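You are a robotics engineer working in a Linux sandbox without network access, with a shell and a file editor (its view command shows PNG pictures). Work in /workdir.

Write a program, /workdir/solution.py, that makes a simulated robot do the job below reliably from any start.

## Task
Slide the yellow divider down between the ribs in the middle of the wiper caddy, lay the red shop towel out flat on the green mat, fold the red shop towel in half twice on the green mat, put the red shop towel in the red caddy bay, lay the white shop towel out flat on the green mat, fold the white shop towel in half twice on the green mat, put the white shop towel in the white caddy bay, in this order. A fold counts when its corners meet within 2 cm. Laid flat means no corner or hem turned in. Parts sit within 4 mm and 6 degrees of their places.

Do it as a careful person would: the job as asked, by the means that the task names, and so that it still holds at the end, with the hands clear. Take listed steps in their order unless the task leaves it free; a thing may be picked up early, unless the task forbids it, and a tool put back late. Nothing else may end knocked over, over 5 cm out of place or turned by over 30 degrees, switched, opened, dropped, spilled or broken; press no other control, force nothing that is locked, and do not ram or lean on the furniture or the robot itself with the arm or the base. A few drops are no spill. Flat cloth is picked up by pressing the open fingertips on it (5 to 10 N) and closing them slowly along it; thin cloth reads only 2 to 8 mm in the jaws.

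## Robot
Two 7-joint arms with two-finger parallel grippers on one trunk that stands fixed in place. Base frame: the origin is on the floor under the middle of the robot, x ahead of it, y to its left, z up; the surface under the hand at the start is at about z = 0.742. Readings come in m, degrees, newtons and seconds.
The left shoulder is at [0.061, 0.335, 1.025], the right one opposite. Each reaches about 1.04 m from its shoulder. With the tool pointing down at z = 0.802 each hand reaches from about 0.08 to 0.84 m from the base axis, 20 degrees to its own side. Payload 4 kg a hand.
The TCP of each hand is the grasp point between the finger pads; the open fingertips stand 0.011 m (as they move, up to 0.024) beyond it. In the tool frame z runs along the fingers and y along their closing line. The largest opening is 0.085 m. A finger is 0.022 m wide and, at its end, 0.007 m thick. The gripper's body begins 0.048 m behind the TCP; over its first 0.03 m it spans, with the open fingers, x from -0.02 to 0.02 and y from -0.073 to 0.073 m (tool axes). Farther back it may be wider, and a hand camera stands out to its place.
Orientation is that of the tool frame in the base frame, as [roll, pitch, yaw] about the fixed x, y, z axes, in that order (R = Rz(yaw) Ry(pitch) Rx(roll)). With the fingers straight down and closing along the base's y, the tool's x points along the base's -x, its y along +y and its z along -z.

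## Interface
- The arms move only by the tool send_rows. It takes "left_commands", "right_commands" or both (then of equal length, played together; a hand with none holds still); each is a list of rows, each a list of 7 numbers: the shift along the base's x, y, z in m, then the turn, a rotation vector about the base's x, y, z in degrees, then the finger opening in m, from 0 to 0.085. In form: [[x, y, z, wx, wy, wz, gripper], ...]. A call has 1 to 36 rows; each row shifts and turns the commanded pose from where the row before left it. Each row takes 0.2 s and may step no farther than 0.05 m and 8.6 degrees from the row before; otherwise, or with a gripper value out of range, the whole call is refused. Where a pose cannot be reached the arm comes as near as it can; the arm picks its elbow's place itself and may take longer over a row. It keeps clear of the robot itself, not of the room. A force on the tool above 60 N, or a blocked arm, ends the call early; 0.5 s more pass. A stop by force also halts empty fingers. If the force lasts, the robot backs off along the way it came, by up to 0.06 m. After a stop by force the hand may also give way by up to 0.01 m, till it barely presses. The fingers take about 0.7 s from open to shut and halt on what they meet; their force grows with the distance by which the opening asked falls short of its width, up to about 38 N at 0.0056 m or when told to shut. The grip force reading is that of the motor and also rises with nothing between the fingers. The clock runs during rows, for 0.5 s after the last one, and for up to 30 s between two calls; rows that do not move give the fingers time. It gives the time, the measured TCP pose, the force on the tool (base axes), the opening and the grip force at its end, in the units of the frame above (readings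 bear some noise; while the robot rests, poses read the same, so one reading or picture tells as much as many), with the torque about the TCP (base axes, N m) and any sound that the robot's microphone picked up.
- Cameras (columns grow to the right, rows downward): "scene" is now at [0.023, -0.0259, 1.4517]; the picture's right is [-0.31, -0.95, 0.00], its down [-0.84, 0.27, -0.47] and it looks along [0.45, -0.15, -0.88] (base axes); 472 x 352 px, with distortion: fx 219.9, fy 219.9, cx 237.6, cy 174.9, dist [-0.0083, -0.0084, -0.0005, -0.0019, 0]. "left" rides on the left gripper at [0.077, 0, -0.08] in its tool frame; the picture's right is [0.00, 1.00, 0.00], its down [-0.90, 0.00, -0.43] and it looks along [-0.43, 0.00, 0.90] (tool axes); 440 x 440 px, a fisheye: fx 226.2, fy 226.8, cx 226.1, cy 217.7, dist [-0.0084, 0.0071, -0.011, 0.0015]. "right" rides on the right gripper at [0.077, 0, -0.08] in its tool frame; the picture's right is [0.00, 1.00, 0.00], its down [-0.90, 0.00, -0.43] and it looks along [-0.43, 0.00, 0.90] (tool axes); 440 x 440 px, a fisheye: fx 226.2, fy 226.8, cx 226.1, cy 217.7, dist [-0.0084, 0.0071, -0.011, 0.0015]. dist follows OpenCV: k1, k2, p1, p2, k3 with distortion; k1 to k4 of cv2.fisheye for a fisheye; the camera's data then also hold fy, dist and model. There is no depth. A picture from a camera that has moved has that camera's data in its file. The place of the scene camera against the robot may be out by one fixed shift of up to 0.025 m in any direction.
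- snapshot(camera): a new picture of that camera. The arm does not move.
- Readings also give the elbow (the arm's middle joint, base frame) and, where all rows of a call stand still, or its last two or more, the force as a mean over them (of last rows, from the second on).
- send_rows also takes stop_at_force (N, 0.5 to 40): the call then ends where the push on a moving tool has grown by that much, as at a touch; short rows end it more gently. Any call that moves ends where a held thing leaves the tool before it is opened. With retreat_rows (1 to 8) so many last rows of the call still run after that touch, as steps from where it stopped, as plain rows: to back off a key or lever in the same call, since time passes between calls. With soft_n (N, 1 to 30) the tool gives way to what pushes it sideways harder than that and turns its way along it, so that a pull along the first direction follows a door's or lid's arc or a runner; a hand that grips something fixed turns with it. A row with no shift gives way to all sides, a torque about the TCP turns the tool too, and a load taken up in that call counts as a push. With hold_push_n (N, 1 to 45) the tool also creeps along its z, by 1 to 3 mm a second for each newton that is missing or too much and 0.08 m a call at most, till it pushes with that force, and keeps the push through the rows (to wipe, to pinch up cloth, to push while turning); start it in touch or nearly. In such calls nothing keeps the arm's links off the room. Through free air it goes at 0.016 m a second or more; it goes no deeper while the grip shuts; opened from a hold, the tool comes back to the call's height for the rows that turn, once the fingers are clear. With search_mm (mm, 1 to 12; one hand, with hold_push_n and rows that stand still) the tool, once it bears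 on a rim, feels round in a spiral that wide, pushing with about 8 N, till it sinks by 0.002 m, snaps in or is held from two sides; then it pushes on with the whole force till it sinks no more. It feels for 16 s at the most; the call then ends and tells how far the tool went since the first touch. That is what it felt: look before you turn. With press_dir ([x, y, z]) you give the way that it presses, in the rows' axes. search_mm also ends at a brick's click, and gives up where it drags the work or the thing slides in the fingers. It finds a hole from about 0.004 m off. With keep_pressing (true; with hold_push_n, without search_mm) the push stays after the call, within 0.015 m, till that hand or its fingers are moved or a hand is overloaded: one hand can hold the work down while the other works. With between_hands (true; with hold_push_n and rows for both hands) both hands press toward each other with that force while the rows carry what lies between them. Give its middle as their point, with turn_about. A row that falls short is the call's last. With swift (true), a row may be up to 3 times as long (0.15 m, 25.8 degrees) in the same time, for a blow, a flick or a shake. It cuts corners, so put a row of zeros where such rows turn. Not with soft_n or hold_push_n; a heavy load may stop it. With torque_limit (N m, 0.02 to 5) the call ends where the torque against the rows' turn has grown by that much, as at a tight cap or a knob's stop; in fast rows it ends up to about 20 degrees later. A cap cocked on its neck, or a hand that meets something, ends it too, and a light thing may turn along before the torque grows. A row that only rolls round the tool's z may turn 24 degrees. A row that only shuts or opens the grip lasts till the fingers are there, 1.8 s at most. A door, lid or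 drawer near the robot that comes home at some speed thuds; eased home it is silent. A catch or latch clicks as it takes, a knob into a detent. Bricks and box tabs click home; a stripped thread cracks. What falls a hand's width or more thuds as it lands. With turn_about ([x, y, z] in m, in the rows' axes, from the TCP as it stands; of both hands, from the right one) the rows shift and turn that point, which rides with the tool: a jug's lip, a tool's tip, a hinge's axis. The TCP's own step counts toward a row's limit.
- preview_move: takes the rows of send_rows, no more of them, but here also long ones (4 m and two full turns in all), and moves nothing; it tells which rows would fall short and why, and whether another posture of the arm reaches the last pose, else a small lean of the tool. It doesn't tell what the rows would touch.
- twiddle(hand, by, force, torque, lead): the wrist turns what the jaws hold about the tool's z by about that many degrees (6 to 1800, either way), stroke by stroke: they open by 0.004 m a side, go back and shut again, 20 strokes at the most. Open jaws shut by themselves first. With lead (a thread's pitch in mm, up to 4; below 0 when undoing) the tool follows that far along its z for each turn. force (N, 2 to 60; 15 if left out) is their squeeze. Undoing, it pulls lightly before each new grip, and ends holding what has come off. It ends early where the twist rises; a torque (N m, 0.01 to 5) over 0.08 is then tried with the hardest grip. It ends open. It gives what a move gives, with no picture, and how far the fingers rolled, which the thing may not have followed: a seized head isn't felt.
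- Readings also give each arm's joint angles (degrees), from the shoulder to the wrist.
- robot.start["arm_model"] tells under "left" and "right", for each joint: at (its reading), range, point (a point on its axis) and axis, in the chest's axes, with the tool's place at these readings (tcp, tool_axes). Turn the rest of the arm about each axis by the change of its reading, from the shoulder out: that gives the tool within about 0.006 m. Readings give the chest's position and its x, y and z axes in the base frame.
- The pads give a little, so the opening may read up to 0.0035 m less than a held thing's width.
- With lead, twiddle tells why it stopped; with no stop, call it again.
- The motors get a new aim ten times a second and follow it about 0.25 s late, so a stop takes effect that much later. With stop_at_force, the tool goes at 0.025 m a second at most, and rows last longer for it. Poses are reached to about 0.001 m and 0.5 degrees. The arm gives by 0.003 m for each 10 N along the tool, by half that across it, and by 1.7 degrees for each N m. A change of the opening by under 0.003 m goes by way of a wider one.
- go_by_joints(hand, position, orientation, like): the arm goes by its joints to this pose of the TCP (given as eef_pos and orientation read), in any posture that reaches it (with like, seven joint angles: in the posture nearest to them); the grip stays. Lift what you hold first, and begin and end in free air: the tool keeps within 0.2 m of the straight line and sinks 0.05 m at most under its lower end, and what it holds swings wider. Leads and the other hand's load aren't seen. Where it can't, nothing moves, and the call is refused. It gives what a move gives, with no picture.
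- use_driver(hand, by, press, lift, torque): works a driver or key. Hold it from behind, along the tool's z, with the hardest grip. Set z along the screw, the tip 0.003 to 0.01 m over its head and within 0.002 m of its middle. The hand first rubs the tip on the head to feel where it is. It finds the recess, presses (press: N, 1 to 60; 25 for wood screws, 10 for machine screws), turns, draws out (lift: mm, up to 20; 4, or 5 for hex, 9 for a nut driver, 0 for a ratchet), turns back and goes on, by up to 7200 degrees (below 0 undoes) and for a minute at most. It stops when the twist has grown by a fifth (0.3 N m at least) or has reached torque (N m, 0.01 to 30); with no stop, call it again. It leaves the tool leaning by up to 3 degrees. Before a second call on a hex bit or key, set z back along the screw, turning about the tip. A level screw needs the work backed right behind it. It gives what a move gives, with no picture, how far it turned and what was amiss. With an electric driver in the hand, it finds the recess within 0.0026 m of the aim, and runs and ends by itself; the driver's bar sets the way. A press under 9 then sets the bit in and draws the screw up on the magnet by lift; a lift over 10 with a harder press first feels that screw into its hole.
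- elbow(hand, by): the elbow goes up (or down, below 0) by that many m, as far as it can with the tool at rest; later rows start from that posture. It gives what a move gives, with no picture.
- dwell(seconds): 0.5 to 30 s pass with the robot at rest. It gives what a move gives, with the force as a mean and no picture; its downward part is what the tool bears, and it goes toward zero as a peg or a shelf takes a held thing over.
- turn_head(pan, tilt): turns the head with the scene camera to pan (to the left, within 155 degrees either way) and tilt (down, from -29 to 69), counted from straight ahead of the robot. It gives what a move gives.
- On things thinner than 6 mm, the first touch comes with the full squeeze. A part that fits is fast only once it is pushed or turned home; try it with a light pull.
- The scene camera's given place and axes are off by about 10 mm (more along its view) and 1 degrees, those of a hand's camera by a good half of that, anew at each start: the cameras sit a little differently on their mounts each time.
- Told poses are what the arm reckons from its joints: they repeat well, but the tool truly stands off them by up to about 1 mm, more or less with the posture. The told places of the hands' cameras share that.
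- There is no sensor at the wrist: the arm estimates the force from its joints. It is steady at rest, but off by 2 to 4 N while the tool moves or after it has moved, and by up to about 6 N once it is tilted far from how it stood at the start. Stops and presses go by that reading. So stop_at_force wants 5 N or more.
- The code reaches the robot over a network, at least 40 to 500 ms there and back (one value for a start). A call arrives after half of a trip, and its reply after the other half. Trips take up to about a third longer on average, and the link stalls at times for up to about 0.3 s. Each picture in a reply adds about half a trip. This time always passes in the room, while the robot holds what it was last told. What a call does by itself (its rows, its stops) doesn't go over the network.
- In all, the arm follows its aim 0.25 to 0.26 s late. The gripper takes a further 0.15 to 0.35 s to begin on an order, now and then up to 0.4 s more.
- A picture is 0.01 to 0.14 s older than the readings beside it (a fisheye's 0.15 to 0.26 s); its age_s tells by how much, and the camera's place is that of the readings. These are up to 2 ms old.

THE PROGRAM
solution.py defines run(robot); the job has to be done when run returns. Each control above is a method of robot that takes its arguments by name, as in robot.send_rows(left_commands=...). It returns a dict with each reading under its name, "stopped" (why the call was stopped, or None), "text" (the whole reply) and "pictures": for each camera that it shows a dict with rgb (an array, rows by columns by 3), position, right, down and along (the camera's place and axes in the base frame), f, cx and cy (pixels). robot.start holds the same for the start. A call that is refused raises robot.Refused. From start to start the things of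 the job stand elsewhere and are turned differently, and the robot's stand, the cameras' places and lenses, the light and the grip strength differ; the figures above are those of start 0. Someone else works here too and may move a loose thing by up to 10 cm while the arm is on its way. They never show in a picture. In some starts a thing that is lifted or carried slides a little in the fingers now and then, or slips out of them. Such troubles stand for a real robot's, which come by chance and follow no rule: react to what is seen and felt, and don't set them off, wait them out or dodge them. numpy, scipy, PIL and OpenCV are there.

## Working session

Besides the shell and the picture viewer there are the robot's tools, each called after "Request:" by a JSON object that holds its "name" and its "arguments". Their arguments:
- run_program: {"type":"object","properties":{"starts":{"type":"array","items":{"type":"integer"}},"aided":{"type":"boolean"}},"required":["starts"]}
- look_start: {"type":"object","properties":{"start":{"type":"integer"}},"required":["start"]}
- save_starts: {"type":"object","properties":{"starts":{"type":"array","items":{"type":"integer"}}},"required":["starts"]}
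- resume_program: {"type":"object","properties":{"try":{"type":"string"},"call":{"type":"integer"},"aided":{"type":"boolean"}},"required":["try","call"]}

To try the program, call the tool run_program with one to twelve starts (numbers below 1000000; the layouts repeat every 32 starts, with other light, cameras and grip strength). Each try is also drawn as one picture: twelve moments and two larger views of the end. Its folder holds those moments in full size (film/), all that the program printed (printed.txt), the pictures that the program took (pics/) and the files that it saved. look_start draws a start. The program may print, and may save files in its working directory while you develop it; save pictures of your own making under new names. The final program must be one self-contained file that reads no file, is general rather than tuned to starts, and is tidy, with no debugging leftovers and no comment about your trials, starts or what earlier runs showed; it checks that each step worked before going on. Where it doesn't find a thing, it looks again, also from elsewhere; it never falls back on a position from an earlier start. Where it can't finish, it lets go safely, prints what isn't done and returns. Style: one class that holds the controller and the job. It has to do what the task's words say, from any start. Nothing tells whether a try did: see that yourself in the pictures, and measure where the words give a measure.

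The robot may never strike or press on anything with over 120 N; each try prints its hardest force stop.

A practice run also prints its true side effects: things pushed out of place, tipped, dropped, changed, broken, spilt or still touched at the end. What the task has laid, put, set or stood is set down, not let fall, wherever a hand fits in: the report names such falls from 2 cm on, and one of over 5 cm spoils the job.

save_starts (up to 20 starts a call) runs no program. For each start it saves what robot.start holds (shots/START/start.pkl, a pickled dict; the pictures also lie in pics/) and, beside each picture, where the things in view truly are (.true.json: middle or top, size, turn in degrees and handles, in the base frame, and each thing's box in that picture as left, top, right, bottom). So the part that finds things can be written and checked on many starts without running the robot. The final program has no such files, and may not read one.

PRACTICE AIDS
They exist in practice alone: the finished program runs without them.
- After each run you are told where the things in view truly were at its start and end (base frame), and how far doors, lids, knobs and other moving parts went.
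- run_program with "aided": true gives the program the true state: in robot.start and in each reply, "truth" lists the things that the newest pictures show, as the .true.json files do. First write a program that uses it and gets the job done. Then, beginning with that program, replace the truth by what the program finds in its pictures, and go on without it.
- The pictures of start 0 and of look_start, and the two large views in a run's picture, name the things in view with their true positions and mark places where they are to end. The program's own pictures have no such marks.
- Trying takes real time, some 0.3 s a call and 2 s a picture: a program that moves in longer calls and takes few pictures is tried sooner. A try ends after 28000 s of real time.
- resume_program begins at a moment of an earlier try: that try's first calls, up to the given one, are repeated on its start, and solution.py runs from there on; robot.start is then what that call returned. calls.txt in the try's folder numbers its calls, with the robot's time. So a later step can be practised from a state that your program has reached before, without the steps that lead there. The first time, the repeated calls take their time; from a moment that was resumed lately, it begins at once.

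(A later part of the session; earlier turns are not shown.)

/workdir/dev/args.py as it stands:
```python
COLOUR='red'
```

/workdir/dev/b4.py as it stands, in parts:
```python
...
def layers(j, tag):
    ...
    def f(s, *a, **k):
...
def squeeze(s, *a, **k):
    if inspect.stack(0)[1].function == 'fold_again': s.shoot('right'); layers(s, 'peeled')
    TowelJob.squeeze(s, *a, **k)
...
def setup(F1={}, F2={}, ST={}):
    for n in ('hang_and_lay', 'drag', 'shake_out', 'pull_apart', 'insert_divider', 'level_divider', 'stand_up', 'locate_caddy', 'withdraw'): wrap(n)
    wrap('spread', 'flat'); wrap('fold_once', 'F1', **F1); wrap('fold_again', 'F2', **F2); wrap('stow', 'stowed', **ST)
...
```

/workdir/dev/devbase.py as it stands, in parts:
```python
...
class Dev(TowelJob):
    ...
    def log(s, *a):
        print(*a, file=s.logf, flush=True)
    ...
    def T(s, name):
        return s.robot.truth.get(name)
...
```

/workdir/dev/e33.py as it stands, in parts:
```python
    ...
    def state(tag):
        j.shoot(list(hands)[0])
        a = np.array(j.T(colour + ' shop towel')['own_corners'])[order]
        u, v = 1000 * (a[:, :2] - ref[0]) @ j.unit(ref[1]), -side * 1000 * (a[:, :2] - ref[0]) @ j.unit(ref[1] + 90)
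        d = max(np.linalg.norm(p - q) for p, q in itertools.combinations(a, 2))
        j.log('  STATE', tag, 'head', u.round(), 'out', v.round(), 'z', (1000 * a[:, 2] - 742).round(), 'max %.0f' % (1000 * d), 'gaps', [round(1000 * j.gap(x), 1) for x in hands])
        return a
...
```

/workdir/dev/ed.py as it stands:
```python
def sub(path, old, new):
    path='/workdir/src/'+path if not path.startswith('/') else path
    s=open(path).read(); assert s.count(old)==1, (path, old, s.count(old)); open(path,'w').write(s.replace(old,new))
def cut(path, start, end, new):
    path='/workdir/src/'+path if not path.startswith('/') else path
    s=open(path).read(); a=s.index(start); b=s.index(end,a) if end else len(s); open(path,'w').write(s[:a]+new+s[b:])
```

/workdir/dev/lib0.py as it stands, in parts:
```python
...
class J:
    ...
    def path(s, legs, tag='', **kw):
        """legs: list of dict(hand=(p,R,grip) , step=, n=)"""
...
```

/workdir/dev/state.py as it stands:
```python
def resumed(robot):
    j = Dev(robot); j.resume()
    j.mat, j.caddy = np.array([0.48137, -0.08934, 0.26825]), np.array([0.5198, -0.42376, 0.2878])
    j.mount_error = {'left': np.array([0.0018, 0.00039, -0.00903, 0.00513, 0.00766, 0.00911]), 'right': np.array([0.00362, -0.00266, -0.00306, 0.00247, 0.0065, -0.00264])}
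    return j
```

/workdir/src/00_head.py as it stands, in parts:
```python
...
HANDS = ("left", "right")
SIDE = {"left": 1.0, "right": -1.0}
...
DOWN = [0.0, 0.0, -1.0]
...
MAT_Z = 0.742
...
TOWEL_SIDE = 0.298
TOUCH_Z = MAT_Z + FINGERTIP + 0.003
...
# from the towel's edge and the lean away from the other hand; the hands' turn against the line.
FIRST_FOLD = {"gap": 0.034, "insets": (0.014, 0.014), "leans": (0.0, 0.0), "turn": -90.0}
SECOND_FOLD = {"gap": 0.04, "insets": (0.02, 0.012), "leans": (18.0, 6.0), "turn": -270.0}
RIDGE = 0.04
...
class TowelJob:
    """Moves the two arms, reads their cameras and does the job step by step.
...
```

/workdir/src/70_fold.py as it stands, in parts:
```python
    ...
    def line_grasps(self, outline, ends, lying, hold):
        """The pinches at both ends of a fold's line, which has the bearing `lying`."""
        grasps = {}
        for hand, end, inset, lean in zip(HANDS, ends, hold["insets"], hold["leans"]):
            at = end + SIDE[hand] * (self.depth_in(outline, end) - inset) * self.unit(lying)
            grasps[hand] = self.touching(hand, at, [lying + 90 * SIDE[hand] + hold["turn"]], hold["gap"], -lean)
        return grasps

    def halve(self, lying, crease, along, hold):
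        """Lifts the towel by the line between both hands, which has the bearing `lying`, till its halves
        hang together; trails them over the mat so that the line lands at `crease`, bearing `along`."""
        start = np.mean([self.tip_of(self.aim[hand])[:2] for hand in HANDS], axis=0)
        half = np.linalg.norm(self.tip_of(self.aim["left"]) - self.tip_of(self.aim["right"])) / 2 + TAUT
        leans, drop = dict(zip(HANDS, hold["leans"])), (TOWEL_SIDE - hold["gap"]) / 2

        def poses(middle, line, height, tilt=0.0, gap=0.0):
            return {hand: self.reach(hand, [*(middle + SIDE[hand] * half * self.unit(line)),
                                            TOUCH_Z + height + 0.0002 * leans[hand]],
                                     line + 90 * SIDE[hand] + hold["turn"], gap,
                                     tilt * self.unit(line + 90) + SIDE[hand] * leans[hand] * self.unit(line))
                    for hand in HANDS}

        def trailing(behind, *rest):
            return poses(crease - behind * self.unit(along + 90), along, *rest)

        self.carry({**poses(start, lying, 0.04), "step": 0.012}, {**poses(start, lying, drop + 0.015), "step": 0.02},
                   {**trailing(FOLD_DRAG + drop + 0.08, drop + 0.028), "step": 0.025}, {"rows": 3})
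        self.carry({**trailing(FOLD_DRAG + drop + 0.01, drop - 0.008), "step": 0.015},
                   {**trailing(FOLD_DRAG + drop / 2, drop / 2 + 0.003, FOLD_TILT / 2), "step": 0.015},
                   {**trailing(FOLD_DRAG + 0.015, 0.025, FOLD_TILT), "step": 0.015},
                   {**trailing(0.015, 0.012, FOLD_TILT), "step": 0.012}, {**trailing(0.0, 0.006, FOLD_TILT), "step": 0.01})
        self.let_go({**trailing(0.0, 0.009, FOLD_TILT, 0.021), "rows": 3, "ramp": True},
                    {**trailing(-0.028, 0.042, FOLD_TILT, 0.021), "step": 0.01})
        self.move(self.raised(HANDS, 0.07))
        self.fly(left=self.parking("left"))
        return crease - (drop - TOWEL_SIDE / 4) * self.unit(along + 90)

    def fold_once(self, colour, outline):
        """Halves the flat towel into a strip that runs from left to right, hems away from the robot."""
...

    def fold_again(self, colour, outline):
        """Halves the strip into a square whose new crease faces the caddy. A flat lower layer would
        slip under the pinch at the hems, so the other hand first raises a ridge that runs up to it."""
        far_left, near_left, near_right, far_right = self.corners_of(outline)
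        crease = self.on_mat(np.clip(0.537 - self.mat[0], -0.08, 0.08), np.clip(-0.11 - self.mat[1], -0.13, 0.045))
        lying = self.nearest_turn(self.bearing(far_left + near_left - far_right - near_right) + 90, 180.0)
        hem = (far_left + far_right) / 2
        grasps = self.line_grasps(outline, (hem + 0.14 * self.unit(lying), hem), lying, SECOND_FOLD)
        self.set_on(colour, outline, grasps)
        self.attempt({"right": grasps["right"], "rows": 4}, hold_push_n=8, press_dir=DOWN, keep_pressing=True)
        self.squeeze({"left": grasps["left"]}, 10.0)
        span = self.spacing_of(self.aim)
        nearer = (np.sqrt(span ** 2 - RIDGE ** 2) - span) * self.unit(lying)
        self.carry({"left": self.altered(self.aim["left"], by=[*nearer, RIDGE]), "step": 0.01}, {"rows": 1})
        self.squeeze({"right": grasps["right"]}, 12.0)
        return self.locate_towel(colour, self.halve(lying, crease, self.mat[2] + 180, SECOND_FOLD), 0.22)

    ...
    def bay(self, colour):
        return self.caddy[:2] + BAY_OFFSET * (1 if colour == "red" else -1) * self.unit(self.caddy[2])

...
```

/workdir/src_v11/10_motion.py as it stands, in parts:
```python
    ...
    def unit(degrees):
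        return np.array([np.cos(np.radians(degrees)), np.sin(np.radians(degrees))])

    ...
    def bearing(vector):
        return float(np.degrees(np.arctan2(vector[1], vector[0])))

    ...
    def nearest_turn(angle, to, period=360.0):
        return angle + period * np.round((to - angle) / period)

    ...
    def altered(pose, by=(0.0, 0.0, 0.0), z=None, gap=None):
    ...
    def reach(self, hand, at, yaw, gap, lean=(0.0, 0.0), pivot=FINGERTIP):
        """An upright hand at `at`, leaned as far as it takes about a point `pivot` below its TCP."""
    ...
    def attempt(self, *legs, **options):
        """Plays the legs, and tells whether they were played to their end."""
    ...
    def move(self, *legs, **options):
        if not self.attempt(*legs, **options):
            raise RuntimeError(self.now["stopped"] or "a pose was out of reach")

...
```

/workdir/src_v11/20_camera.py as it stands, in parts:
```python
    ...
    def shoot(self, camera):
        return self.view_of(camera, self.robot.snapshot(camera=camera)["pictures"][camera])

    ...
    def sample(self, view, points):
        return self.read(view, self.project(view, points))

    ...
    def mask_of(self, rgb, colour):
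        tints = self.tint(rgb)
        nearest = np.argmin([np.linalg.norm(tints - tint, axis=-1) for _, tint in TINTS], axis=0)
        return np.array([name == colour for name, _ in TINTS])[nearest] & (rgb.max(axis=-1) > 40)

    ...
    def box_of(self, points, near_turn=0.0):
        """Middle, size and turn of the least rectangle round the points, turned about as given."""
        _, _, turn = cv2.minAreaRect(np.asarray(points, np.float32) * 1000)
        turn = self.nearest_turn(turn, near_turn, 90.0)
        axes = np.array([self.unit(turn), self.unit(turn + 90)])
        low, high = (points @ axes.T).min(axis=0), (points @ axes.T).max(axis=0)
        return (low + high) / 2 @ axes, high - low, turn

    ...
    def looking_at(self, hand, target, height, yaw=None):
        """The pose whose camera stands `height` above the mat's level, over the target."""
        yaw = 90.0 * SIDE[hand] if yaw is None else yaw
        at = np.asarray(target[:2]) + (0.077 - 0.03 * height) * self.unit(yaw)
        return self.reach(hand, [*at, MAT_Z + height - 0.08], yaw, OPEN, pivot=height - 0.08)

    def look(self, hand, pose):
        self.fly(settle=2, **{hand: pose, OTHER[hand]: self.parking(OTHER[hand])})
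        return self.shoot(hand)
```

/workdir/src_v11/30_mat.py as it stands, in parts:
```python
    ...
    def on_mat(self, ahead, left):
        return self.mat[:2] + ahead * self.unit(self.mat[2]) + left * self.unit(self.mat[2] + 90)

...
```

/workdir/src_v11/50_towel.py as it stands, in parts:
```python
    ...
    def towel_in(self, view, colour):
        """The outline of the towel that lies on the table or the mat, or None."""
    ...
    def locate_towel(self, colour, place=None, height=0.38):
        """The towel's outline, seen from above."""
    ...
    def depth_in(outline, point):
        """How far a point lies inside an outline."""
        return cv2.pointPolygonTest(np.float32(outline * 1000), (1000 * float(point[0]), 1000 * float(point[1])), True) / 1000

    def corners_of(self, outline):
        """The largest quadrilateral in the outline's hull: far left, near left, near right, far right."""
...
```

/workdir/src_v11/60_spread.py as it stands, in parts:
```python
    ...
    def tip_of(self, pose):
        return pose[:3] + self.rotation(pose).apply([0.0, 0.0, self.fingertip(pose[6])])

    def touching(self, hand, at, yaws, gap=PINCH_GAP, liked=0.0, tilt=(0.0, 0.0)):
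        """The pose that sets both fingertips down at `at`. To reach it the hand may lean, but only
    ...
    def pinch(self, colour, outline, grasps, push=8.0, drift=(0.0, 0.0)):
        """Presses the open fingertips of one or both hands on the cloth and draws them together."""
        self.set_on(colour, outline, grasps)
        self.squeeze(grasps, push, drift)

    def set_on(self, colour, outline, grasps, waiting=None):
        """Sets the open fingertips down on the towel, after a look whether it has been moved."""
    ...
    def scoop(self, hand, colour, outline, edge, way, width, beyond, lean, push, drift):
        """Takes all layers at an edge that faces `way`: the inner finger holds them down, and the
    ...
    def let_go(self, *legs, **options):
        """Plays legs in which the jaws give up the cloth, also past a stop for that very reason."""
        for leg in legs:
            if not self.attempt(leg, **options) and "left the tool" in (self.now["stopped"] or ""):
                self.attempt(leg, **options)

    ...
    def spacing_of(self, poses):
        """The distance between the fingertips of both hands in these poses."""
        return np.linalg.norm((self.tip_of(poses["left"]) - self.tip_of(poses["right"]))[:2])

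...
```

View /workdir/pics/m.png

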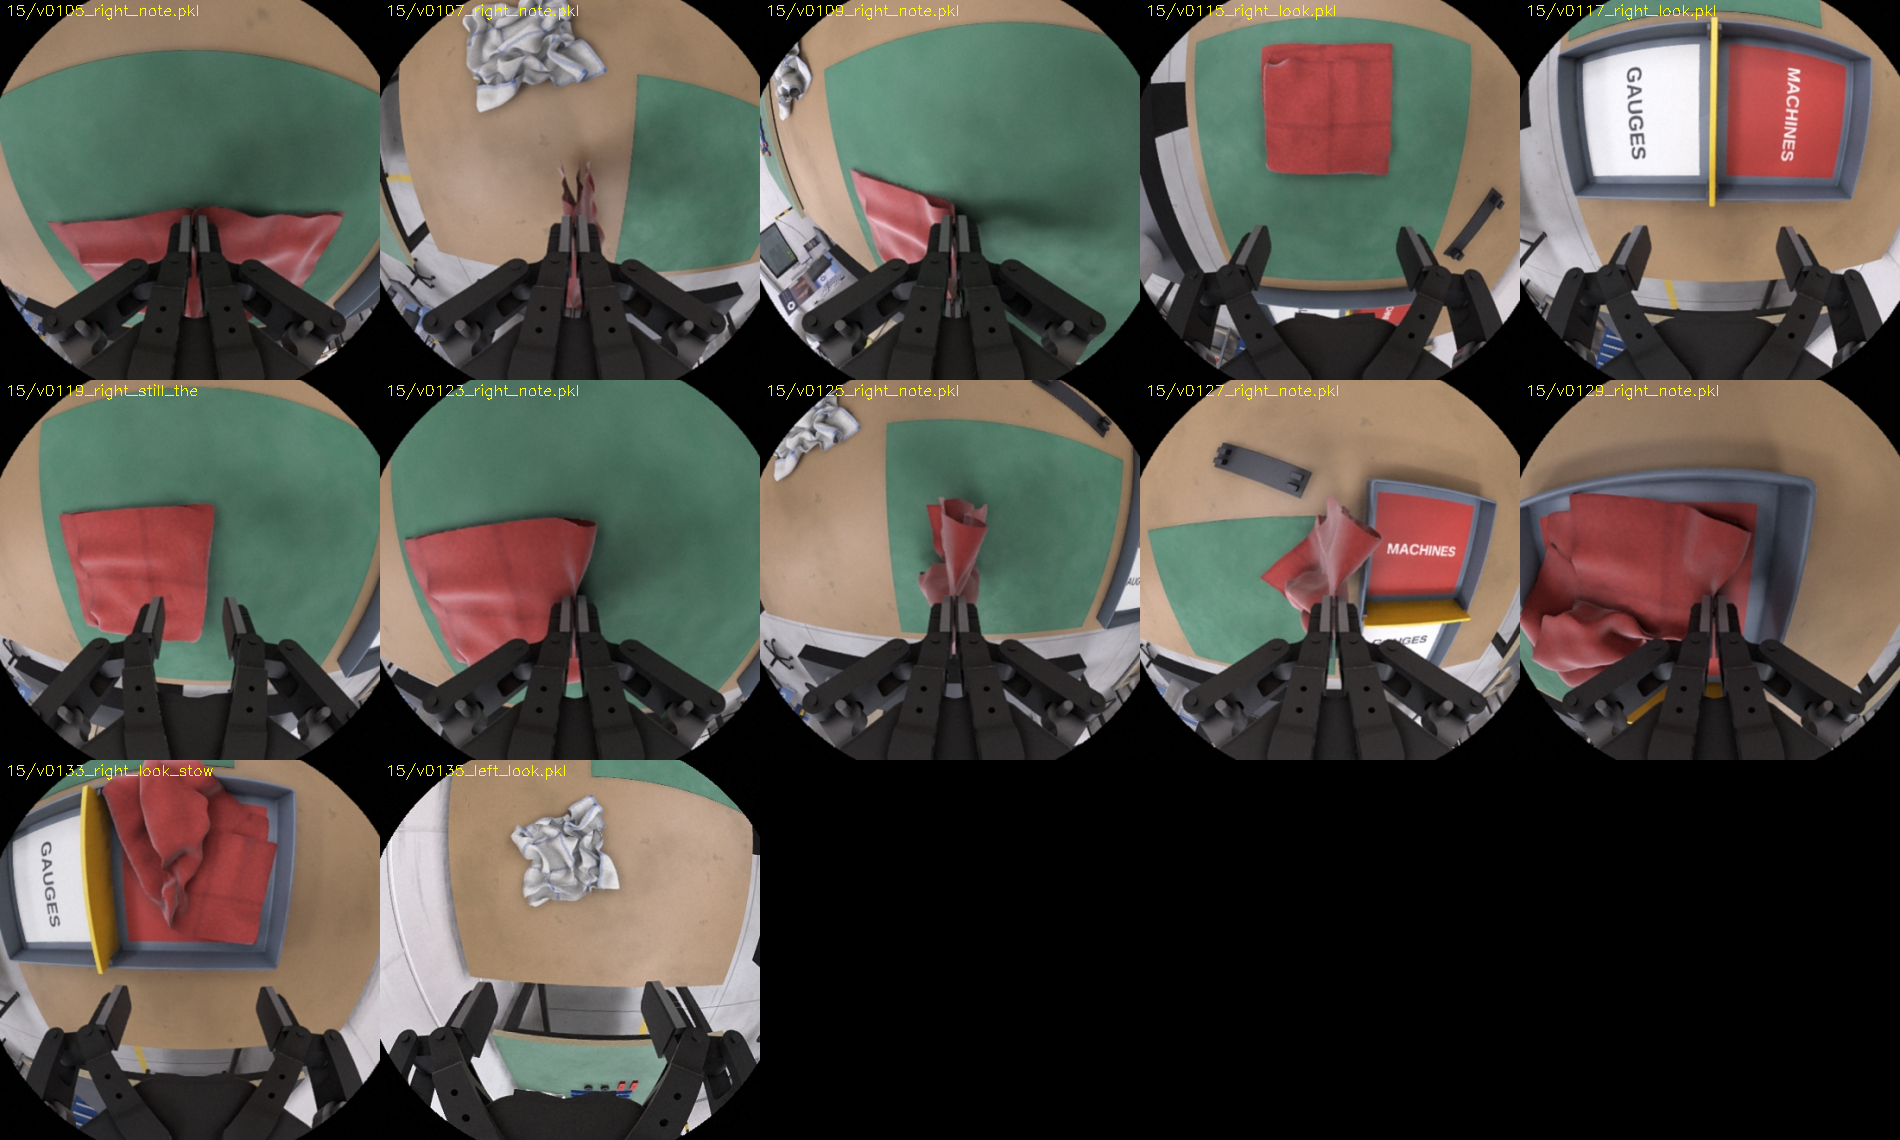

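```bash
cd /workdir && grep -n "def hem_seen" -A14 src_v10/70_fold.py; python3 - <<'EOF'
import sys; sys.path.insert(0, 'dev')
from ed import *
sub('00_head.py', 'FIRST_FOLD = {"gap": 0.034, "insets": (0.014, 0.014), "leans": (0.0, 0.0), "turn": -90.0}', 'FIRST_FOLD = {"gap": 0.045, "insets": (0.014, 0.014), "leans": (0.0, 0.0), "turns": (0.0, -180.0)}')
sub('00_head.py', '"leans": (18.0, 6.0), "turn": -270.0}', '"leans": (18.0, 6.0), "turns": (-180.0, -360.0)}')
sub('70_fold.py', '''        for hand, end, inset, lean in zip(HANDS, ends, hold["insets"], hold["leans"]):''', '''        for hand, end, inset, lean, turn in zip(HANDS, ends, hold["insets"], hold["leans"], hold["turns"]):''')
sub('70_fold.py', '''[lying + 90 * SIDE[hand] + hold["turn"]], hold["gap"], -lean)''', '''[lying + turn], hold["gap"], -lean)''')
cut('70_fold.py', '        leans, drop = dict', '        def trailing(', '''        drop = (TOWEL_SIDE - hold["gap"]) / 2

        def poses(middle, line, height, tilt=0.0, gap=0.0):
            return {hand: self.reach(hand, [*(middle + SIDE[hand] * half * self.unit(line)), TOUCH_Z + height + 0.0002 * lean],
                                     line + turn, gap, tilt * self.unit(line + 90) + SIDE[hand] * lean * self.unit(line))
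                    for hand, lean, turn in zip(HANDS, hold["leans"], hold["turns"])}

''')
EOF
cat > dev/v1.py <<'EOF'

F2S = dict(
    S=dict(kind='scoop', gap=0.04, insets=(0.0, 0.022), leans=(35.0, 0.0), turns=(-90.0, -360.0), lift=0.055, pull=0.003, push=12.0, width=0.03, tilt=0.5),
    R=dict(kind='retract', gap=0.04, insets=(0.016, 0.0), leans=(18.0, 12.0), turns=(-180.0, -360.0), lift=0.008, pull=0.014, push=10.0, on=0.004),
)
STOWS = dict(
    A=dict(side=-90, turn=-90, width=0.045, beyond=0.007, tilt=0.5, push=14.0, drift=1.0, aside=0.012),
    B=dict(side=-180, turn=90, width=0.036, beyond=0.007, tilt=0.5, push=14.0, drift=1.0, aside=0.0),
)
def note(s, tag, cam='right'):
    s.shoot(cam); layers(s, tag)
    s.log('   torque', s.now['left_wrist_torque'], s.now['right_wrist_torque'])
def edge_seen(s, colour, hem, inward):
    steps = np.arange(-0.02, 0.035, 0.0005)
    points = hem + steps[:, None, None] * inward + np.array([-0.008, -0.004, 0.0, 0.004, 0.008])[:, None] * inward[::-1] * [1, -1]
    rgb, _ = s.sample(s.shoot('right'), np.dstack([points, np.full(points.shape[:2], MAT_Z + 0.002)]))
    d = steps[np.argmax(s.mask_of(rgb, colour).mean(axis=1) > 0.5)]
    s.log('   PHASE edge moved %.1f' % (1000 * d))
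    return hem + d * inward
def fold_again(s, colour, outline):
    P = s.P
    far_left, near_left, near_right, far_right = s.corners_of(outline)
    crease = s.on_mat(np.clip(0.537 - s.mat[0], -0.08, 0.08), np.clip(-0.11 - s.mat[1], -0.13, 0.045))
    lying = s.nearest_turn(s.bearing(far_left + near_left - far_right - near_right) + 90, 180.0)
    inward = s.unit(lying)
    hem = (far_left + far_right) / 2
    hem = hem - s.depth_in(outline, hem) * inward
    grasps = s.line_grasps(outline, (hem + 0.14 * inward, hem), lying, P)
    if P['kind'] == 'scoop':
        s.scoop('left', colour, outline, hem + 0.14 * inward, lying, P['width'], 0.007, P['tilt'], 12.0, 1.0)
        tip = s.tip_of(s.aim['left'])
        s.carry({'left': s.reach('left', [*(tip[:2] + 0.001 * inward), TOUCH_Z + 0.003], lying - 90, 0.0, P['leans'][0] * inward)})
        s.set_on(colour, outline, {'right': grasps['right']})
        s.attempt({'right': grasps['right'], 'rows': 4}, hold_push_n=P['push'], press_dir=DOWN, keep_pressing=True)
        note(s, 'crease')
        span = s.spacing_of(s.aim)
        def up(share):
            h = share * P['lift']
            return {'left': s.altered(s.aim['left'], by=[*((np.sqrt(span ** 2 - h ** 2) - span + share * P['pull']) * inward), h]), 'step': 0.01}
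        s.carry(up(0.5), up(1.0), {'rows': 1})
    else:
        s.set_on(colour, outline, {'left': grasps['left']}, {'right': s.altered(grasps['right'], by=[0.0, 0.0, 0.05])})
        s.squeeze(['left'], 10.0)
        note(s, 'crease')
        s.carry({'left': s.altered(s.aim['left'], by=[*(P['pull'] * inward), P['lift']]), 'step': 0.005}, {'rows': 1})
        hem = edge_seen(s, colour, hem, inward)
        grasp = s.touching('right', hem + (P['on'] + 0.0044) * inward, [lying - 360], P['gap'], -P['leans'][1])
        s.move({'right': s.altered(grasp, by=[0.0, 0.0, 0.012]), 'step': 0.02}, {'right': grasp, 'step': 0.006})
    note(s, 'ridge')
    s.squeeze(['right'], P['push'])
    note(s, 'pinched')
    return s.locate_towel(colour, s.halve(lying, crease, s.mat[2] + 180, P), 0.22)
def stow(s, colour, outline):
    Q = s.Q
    middle, size, way = s.box_of(outline, s.mat[2] + Q['side'])
    out = s.unit(way)
    edge = middle + size[0] / 2 * out + Q['aside'] * s.unit(way + 90)
    edge += s.depth_in(outline, edge) * out
    grasp = s.touching('right', edge - (Q['width'] / 2 - Q['beyond']) * out, [way + Q['turn']], Q['width'], tilt=Q['tilt'] * out)
    s.pinch(colour, outline, {'right': grasp}, Q['push'], -Q['drift'] * (Q['width'] / 2 - 0.003) * out)
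    start = s.tip_of(s.aim['right'])[:2]
    ahead, aside = (start - middle) @ out, (start - middle) @ s.unit(way + 90)
    def pose(at, heading, height, gap=0.0):
        return {'right': s.reach('right', [*at, TOUCH_Z + height], heading + Q['turn'], gap)}
    def at_bay(behind, *rest):
        heading = s.nearest_turn(s.caddy[2], -90.0, 90)
        return pose(s.bay(colour) + (ahead - behind) * s.unit(heading) + aside * s.unit(heading + 90), heading, *rest)
    note(s, 'taken')
    s.carry({**pose(start - 0.005 * out, way, 0.04), 'step': 0.012}, {**pose(start - 0.04 * out, way, 0.11), 'step': 0.02}, {**pose(start - 0.06 * out, way, 0.16), 'step': 0.02})
    s.carry({**at_bay(0.19, 0.16), 'step': 0.02}, {'rows': 2})
    note(s, 'hung')
    s.carry({**at_bay(0.14, 0.13), 'step': 0.012}, {**at_bay(0.07, 0.08), 'step': 0.012}, {**at_bay(0.0, 0.04), 'step': 0.012}, {**at_bay(-0.02, 0.012), 'step': 0.008}, {**at_bay(-0.014, 0.006), 'step': 0.008})
    note(s, 'in')
    s.let_go({**at_bay(-0.016, 0.006, 0.022), 'rows': 5, 'ramp': True}, {**at_bay(-0.016, 0.06, 0.022), 'step': 0.01})
    s.look('right', s.looking_at('right', s.bay(colour), 0.22))
def carry(s, *legs):
    who, up = [f.function for f in inspect.stack(0)[1:3]]
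    TowelJob.carry(s, *legs)
    if who == 'halve' and up == 'fold_again' and len(legs) == 4: note(s, 'hanging')
Dev.carry = carry
Dev.squeeze = TowelJob.squeeze
Dev.fold_again = fold_again
Dev.stow = stow
setup()
EOF
cat > dev/e72.py <<'EOF'

def run(robot):
    j = resumed(robot); j.colour = colour = COLOUR
    j.P, j.Q = {**F2S[VAR[0]], **PP}, {**STOWS[VAR[1]], **QQ}
    try:
        j.log('PHASE', j.P, j.Q)
        o = j.towel_in(j.shoot('right'), colour); layers(j, 'flat')
        o = j.fold_again(colour, j.fold_once(colour, o))
        a = np.array(j.T(colour + ' shop towel')['own_corners'])
        if max(np.linalg.norm(p - q) for p, q in itertools.combinations(a, 2)) < 0.04: j.stow(colour, o)
    except Exception:
        j.log(traceback.format_exc())
EOF
cat > ex.sh <<'EOF'
#!/bin/bash
# ex.sh "python lines" [nomock]
cd /workdir; printf "\nPP = {}; QQ = {}\n$1\n" > dev/var.py; ./mk.sh dev/state.py dev/b4.py dev/v1.py dev/e72.py dev/args.py dev/var.py; python3 dev/mock.py runs/070_start1/v0078*
EOF
chmod +x ex.sh; ./ex.sh "VAR = 'RB'"; ./ex.sh "VAR = 'SA'"
```

```text
55:    def hem_seen(self, colour, hem, inward):
56-        """Where the right hand's camera sees the hem cross the line through this point."""
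57-        depths, across = np.arange(-0.04, 0.06, 0.001), self.unit(self.bearing(inward) + 90)
58-        points = hem + depths[:, None, None] * inward + np.linspace(-0.025, 0.025, 11)[:, None] * across
59-        rgb, seen = self.sample(self.shoot("right"), np.dstack([points, np.full(points.shape[:2], MAT_Z + 0.003)]))
60-        cloth = (self.mask_of(rgb, colour) & seen).mean(axis=1) > 0.5
61-        if cloth[0] or not cloth.any():
62-            raise RuntimeError(f"the hem of the {colour} towel was not where it had been seen")
63-        return hem + depths[np.argmax(cloth)] * inward
64-
65-    def fold_again(self, colour, outline):
66-        """Halves the strip into a square whose new crease faces the caddy. A pinch leaves a flat
67-        lower layer behind, so the left hand first lifts the fold, which rucks both layers up."""
68-        far_left, near_left, near_right, far_right = self.corners_of(outline)
69-        crease = self.on_mat(np.clip(0.537 - self.mat[0], -0.08, 0.08), np.clip(-0.11 - self.mat[1], -0.13, 0.045))
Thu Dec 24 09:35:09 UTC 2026
9
mock time 67
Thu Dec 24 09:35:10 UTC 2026
8
mock time 74
```

```bash
cd /workdir && ls && wc -l src/*.py && cat dev/v1.py && cat dev/e72.py
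```

```text
__pycache__
crop.py
dev
ex.sh
f1.py
fv.py
hv.py
last.sh
lg.sh
mk.sh
mont.py
nf.py
ov.py
ph.sh
pics
runs
sh.py
shots
show_truth.py
sm.sh
solution.py
src
src_v1
src_v10
src_v11
src_v2
src_v3
src_v4
src_v5
src_v6
src_v7
src_v8
src_v9
ss.py
st.py
stack.py
start0
tv.py
v.sh
va.py
zoom.py
   83 src/00_head.py
  184 src/10_motion.py
  153 src/20_camera.py
   90 src/30_mat.py
  116 src/40_divider.py
  245 src/41_divider.py
   86 src/50_towel.py
  311 src/60_spread.py
  105 src/70_fold.py
   56 src/80_job.py
    4 src/90_run.py
 1433 total

F2S = dict(
    S=dict(kind='scoop', gap=0.04, insets=(0.0, 0.022), leans=(35.0, 0.0), turns=(-90.0, -360.0), lift=0.055, pull=0.003, push=12.0, width=0.03, tilt=0.5),
    R=dict(kind='retract', gap=0.04, insets=(0.016, 0.0), leans=(18.0, 12.0), turns=(-180.0, -360.0), lift=0.008, pull=0.014, push=10.0, on=0.004),
)
STOWS = dict(
    A=dict(side=-90, turn=-90, width=0.045, beyond=0.007, tilt=0.5, push=14.0, drift=1.0, aside=0.012),
    B=dict(side=-180, turn=90, width=0.036, beyond=0.007, tilt=0.5, push=14.0, drift=1.0, aside=0.0),
)
def note(s, tag, cam='right'):
    s.shoot(cam); layers(s, tag)
    s.log('   torque', s.now['left_wrist_torque'], s.now['right_wrist_torque'])
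def edge_seen(s, colour, hem, inward):
    steps = np.arange(-0.02, 0.035, 0.0005)
    points = hem + steps[:, None, None] * inward + np.array([-0.008, -0.004, 0.0, 0.004, 0.008])[:, None] * inward[::-1] * [1, -1]
    rgb, _ = s.sample(s.shoot('right'), np.dstack([points, np.full(points.shape[:2], MAT_Z + 0.002)]))
    d = steps[np.argmax(s.mask_of(rgb, colour).mean(axis=1) > 0.5)]
    s.log('   PHASE edge moved %.1f' % (1000 * d))
    return hem + d * inward
def fold_again(s, colour, outline):
    P = s.P
    far_left, near_left, near_right, far_right = s.corners_of(outline)
    crease = s.on_mat(np.clip(0.537 - s.mat[0], -0.08, 0.08), np.clip(-0.11 - s.mat[1], -0.13, 0.045))
    lying = s.nearest_turn(s.bearing(far_left + near_left - far_right - near_right) + 90, 180.0)
    inward = s.unit(lying)
    hem = (far_left + far_right) / 2
    hem = hem - s.depth_in(outline, hem) * inward
    grasps = s.line_grasps(outline, (hem + 0.14 * inward, hem), lying, P)
    if P['kind'] == 'scoop':
        s.scoop('left', colour, outline, hem + 0.14 * inward, lying, P['width'], 0.007, P['tilt'], 12.0, 1.0)
        tip = s.tip_of(s.aim['left'])
        s.carry({'left': s.reach('left', [*(tip[:2] + 0.001 * inward), TOUCH_Z + 0.003], lying - 90, 0.0, P['leans'][0] * inward)})
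        s.set_on(colour, outline, {'right': grasps['right']})
        s.attempt({'right': grasps['right'], 'rows': 4}, hold_push_n=P['push'], press_dir=DOWN, keep_pressing=True)
        note(s, 'crease')
        span = s.spacing_of(s.aim)
        def up(share):
            h = share * P['lift']
            return {'left': s.altered(s.aim['left'], by=[*((np.sqrt(span ** 2 - h ** 2) - span + share * P['pull']) * inward), h]), 'step': 0.01}
        s.carry(up(0.5), up(1.0), {'rows': 1})
    else:
        s.set_on(colour, outline, {'left': grasps['left']}, {'right': s.altered(grasps['right'], by=[0.0, 0.0, 0.05])})
        s.squeeze(['left'], 10.0)
        note(s, 'crease')
        s.carry({'left': s.altered(s.aim['left'], by=[*(P['pull'] * inward), P['lift']]), 'step': 0.005}, {'rows': 1})
        hem = edge_seen(s, colour, hem, inward)
        grasp = s.touching('right', hem + (P['on'] + 0.0044) * inward, [lying - 360], P['gap'], -P['leans'][1])
        s.move({'right': s.altered(grasp, by=[0.0, 0.0, 0.012]), 'step': 0.02}, {'right': grasp, 'step': 0.006})
    note(s, 'ridge')
    s.squeeze(['right'], P['push'])
    note(s, 'pinched')
    return s.locate_towel(colour, s.halve(lying, crease, s.mat[2] + 180, P), 0.22)
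def stow(s, colour, outline):
    Q = s.Q
    middle, size, way = s.box_of(outline, s.mat[2] + Q['side'])
    out = s.unit(way)
    edge = middle + size[0] / 2 * out + Q['aside'] * s.unit(way + 90)
    edge += s.depth_in(outline, edge) * out
    grasp = s.touching('right', edge - (Q['width'] / 2 - Q['beyond']) * out, [way + Q['turn']], Q['width'], tilt=Q['tilt'] * out)
    s.pinch(colour, outline, {'right': grasp}, Q['push'], -Q['drift'] * (Q['width'] / 2 - 0.003) * out)
    start = s.tip_of(s.aim['right'])[:2]
    ahead, aside = (start - middle) @ out, (start - middle) @ s.unit(way + 90)
    def pose(at, heading, height, gap=0.0):
        return {'right': s.reach('right', [*at, TOUCH_Z + height], heading + Q['turn'], gap)}
    def at_bay(behind, *rest):
        heading = s.nearest_turn(s.caddy[2], -90.0, 90)
        return pose(s.bay(colour) + (ahead - behind) * s.unit(heading) + aside * s.unit(heading + 90), heading, *rest)
    note(s, 'taken')
    s.carry({**pose(start - 0.005 * out, way, 0.04), 'step': 0.012}, {**pose(start - 0.04 * out, way, 0.11), 'step': 0.02}, {**pose(start - 0.06 * out, way, 0.16), 'step': 0.02})
    s.carry({**at_bay(0.19, 0.16), 'step': 0.02}, {'rows': 2})
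    note(s, 'hung')
    s.carry({**at_bay(0.14, 0.13), 'step': 0.012}, {**at_bay(0.07, 0.08), 'step': 0.012}, {**at_bay(0.0, 0.04), 'step': 0.012}, {**at_bay(-0.02, 0.012), 'step': 0.008}, {**at_bay(-0.014, 0.006), 'step': 0.008})
    note(s, 'in')
    s.let_go({**at_bay(-0.016, 0.006, 0.022), 'rows': 5, 'ramp': True}, {**at_bay(-0.016, 0.06, 0.022), 'step': 0.01})
    s.look('right', s.looking_at('right', s.bay(colour), 0.22))
def carry(s, *legs):
    who, up = [f.function for f in inspect.stack(0)[1:3]]
    TowelJob.carry(s, *legs)
    if who == 'halve' and up == 'fold_again' and len(legs) == 4: note(s, 'hanging')
Dev.carry = carry
Dev.squeeze = TowelJob.squeeze
Dev.fold_again = fold_again
Dev.stow = stow
setup()

def run(robot):
    j = resumed(robot); j.colour = colour = COLOUR
    j.P, j.Q = {**F2S[VAR[0]], **PP}, {**STOWS[VAR[1]], **QQ}
    try:
        j.log('PHASE', j.P, j.Q)
        o = j.towel_in(j.shoot('right'), colour); layers(j, 'flat')
        o = j.fold_again(colour, j.fold_once(colour, o))
        a = np.array(j.T(colour + ' shop towel')['own_corners'])
        if max(np.linalg.norm(p - q) for p, q in itertools.combinations(a, 2)) < 0.04: j.stow(colour, o)
    except Exception:
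        j.log(traceback.format_exc())
```

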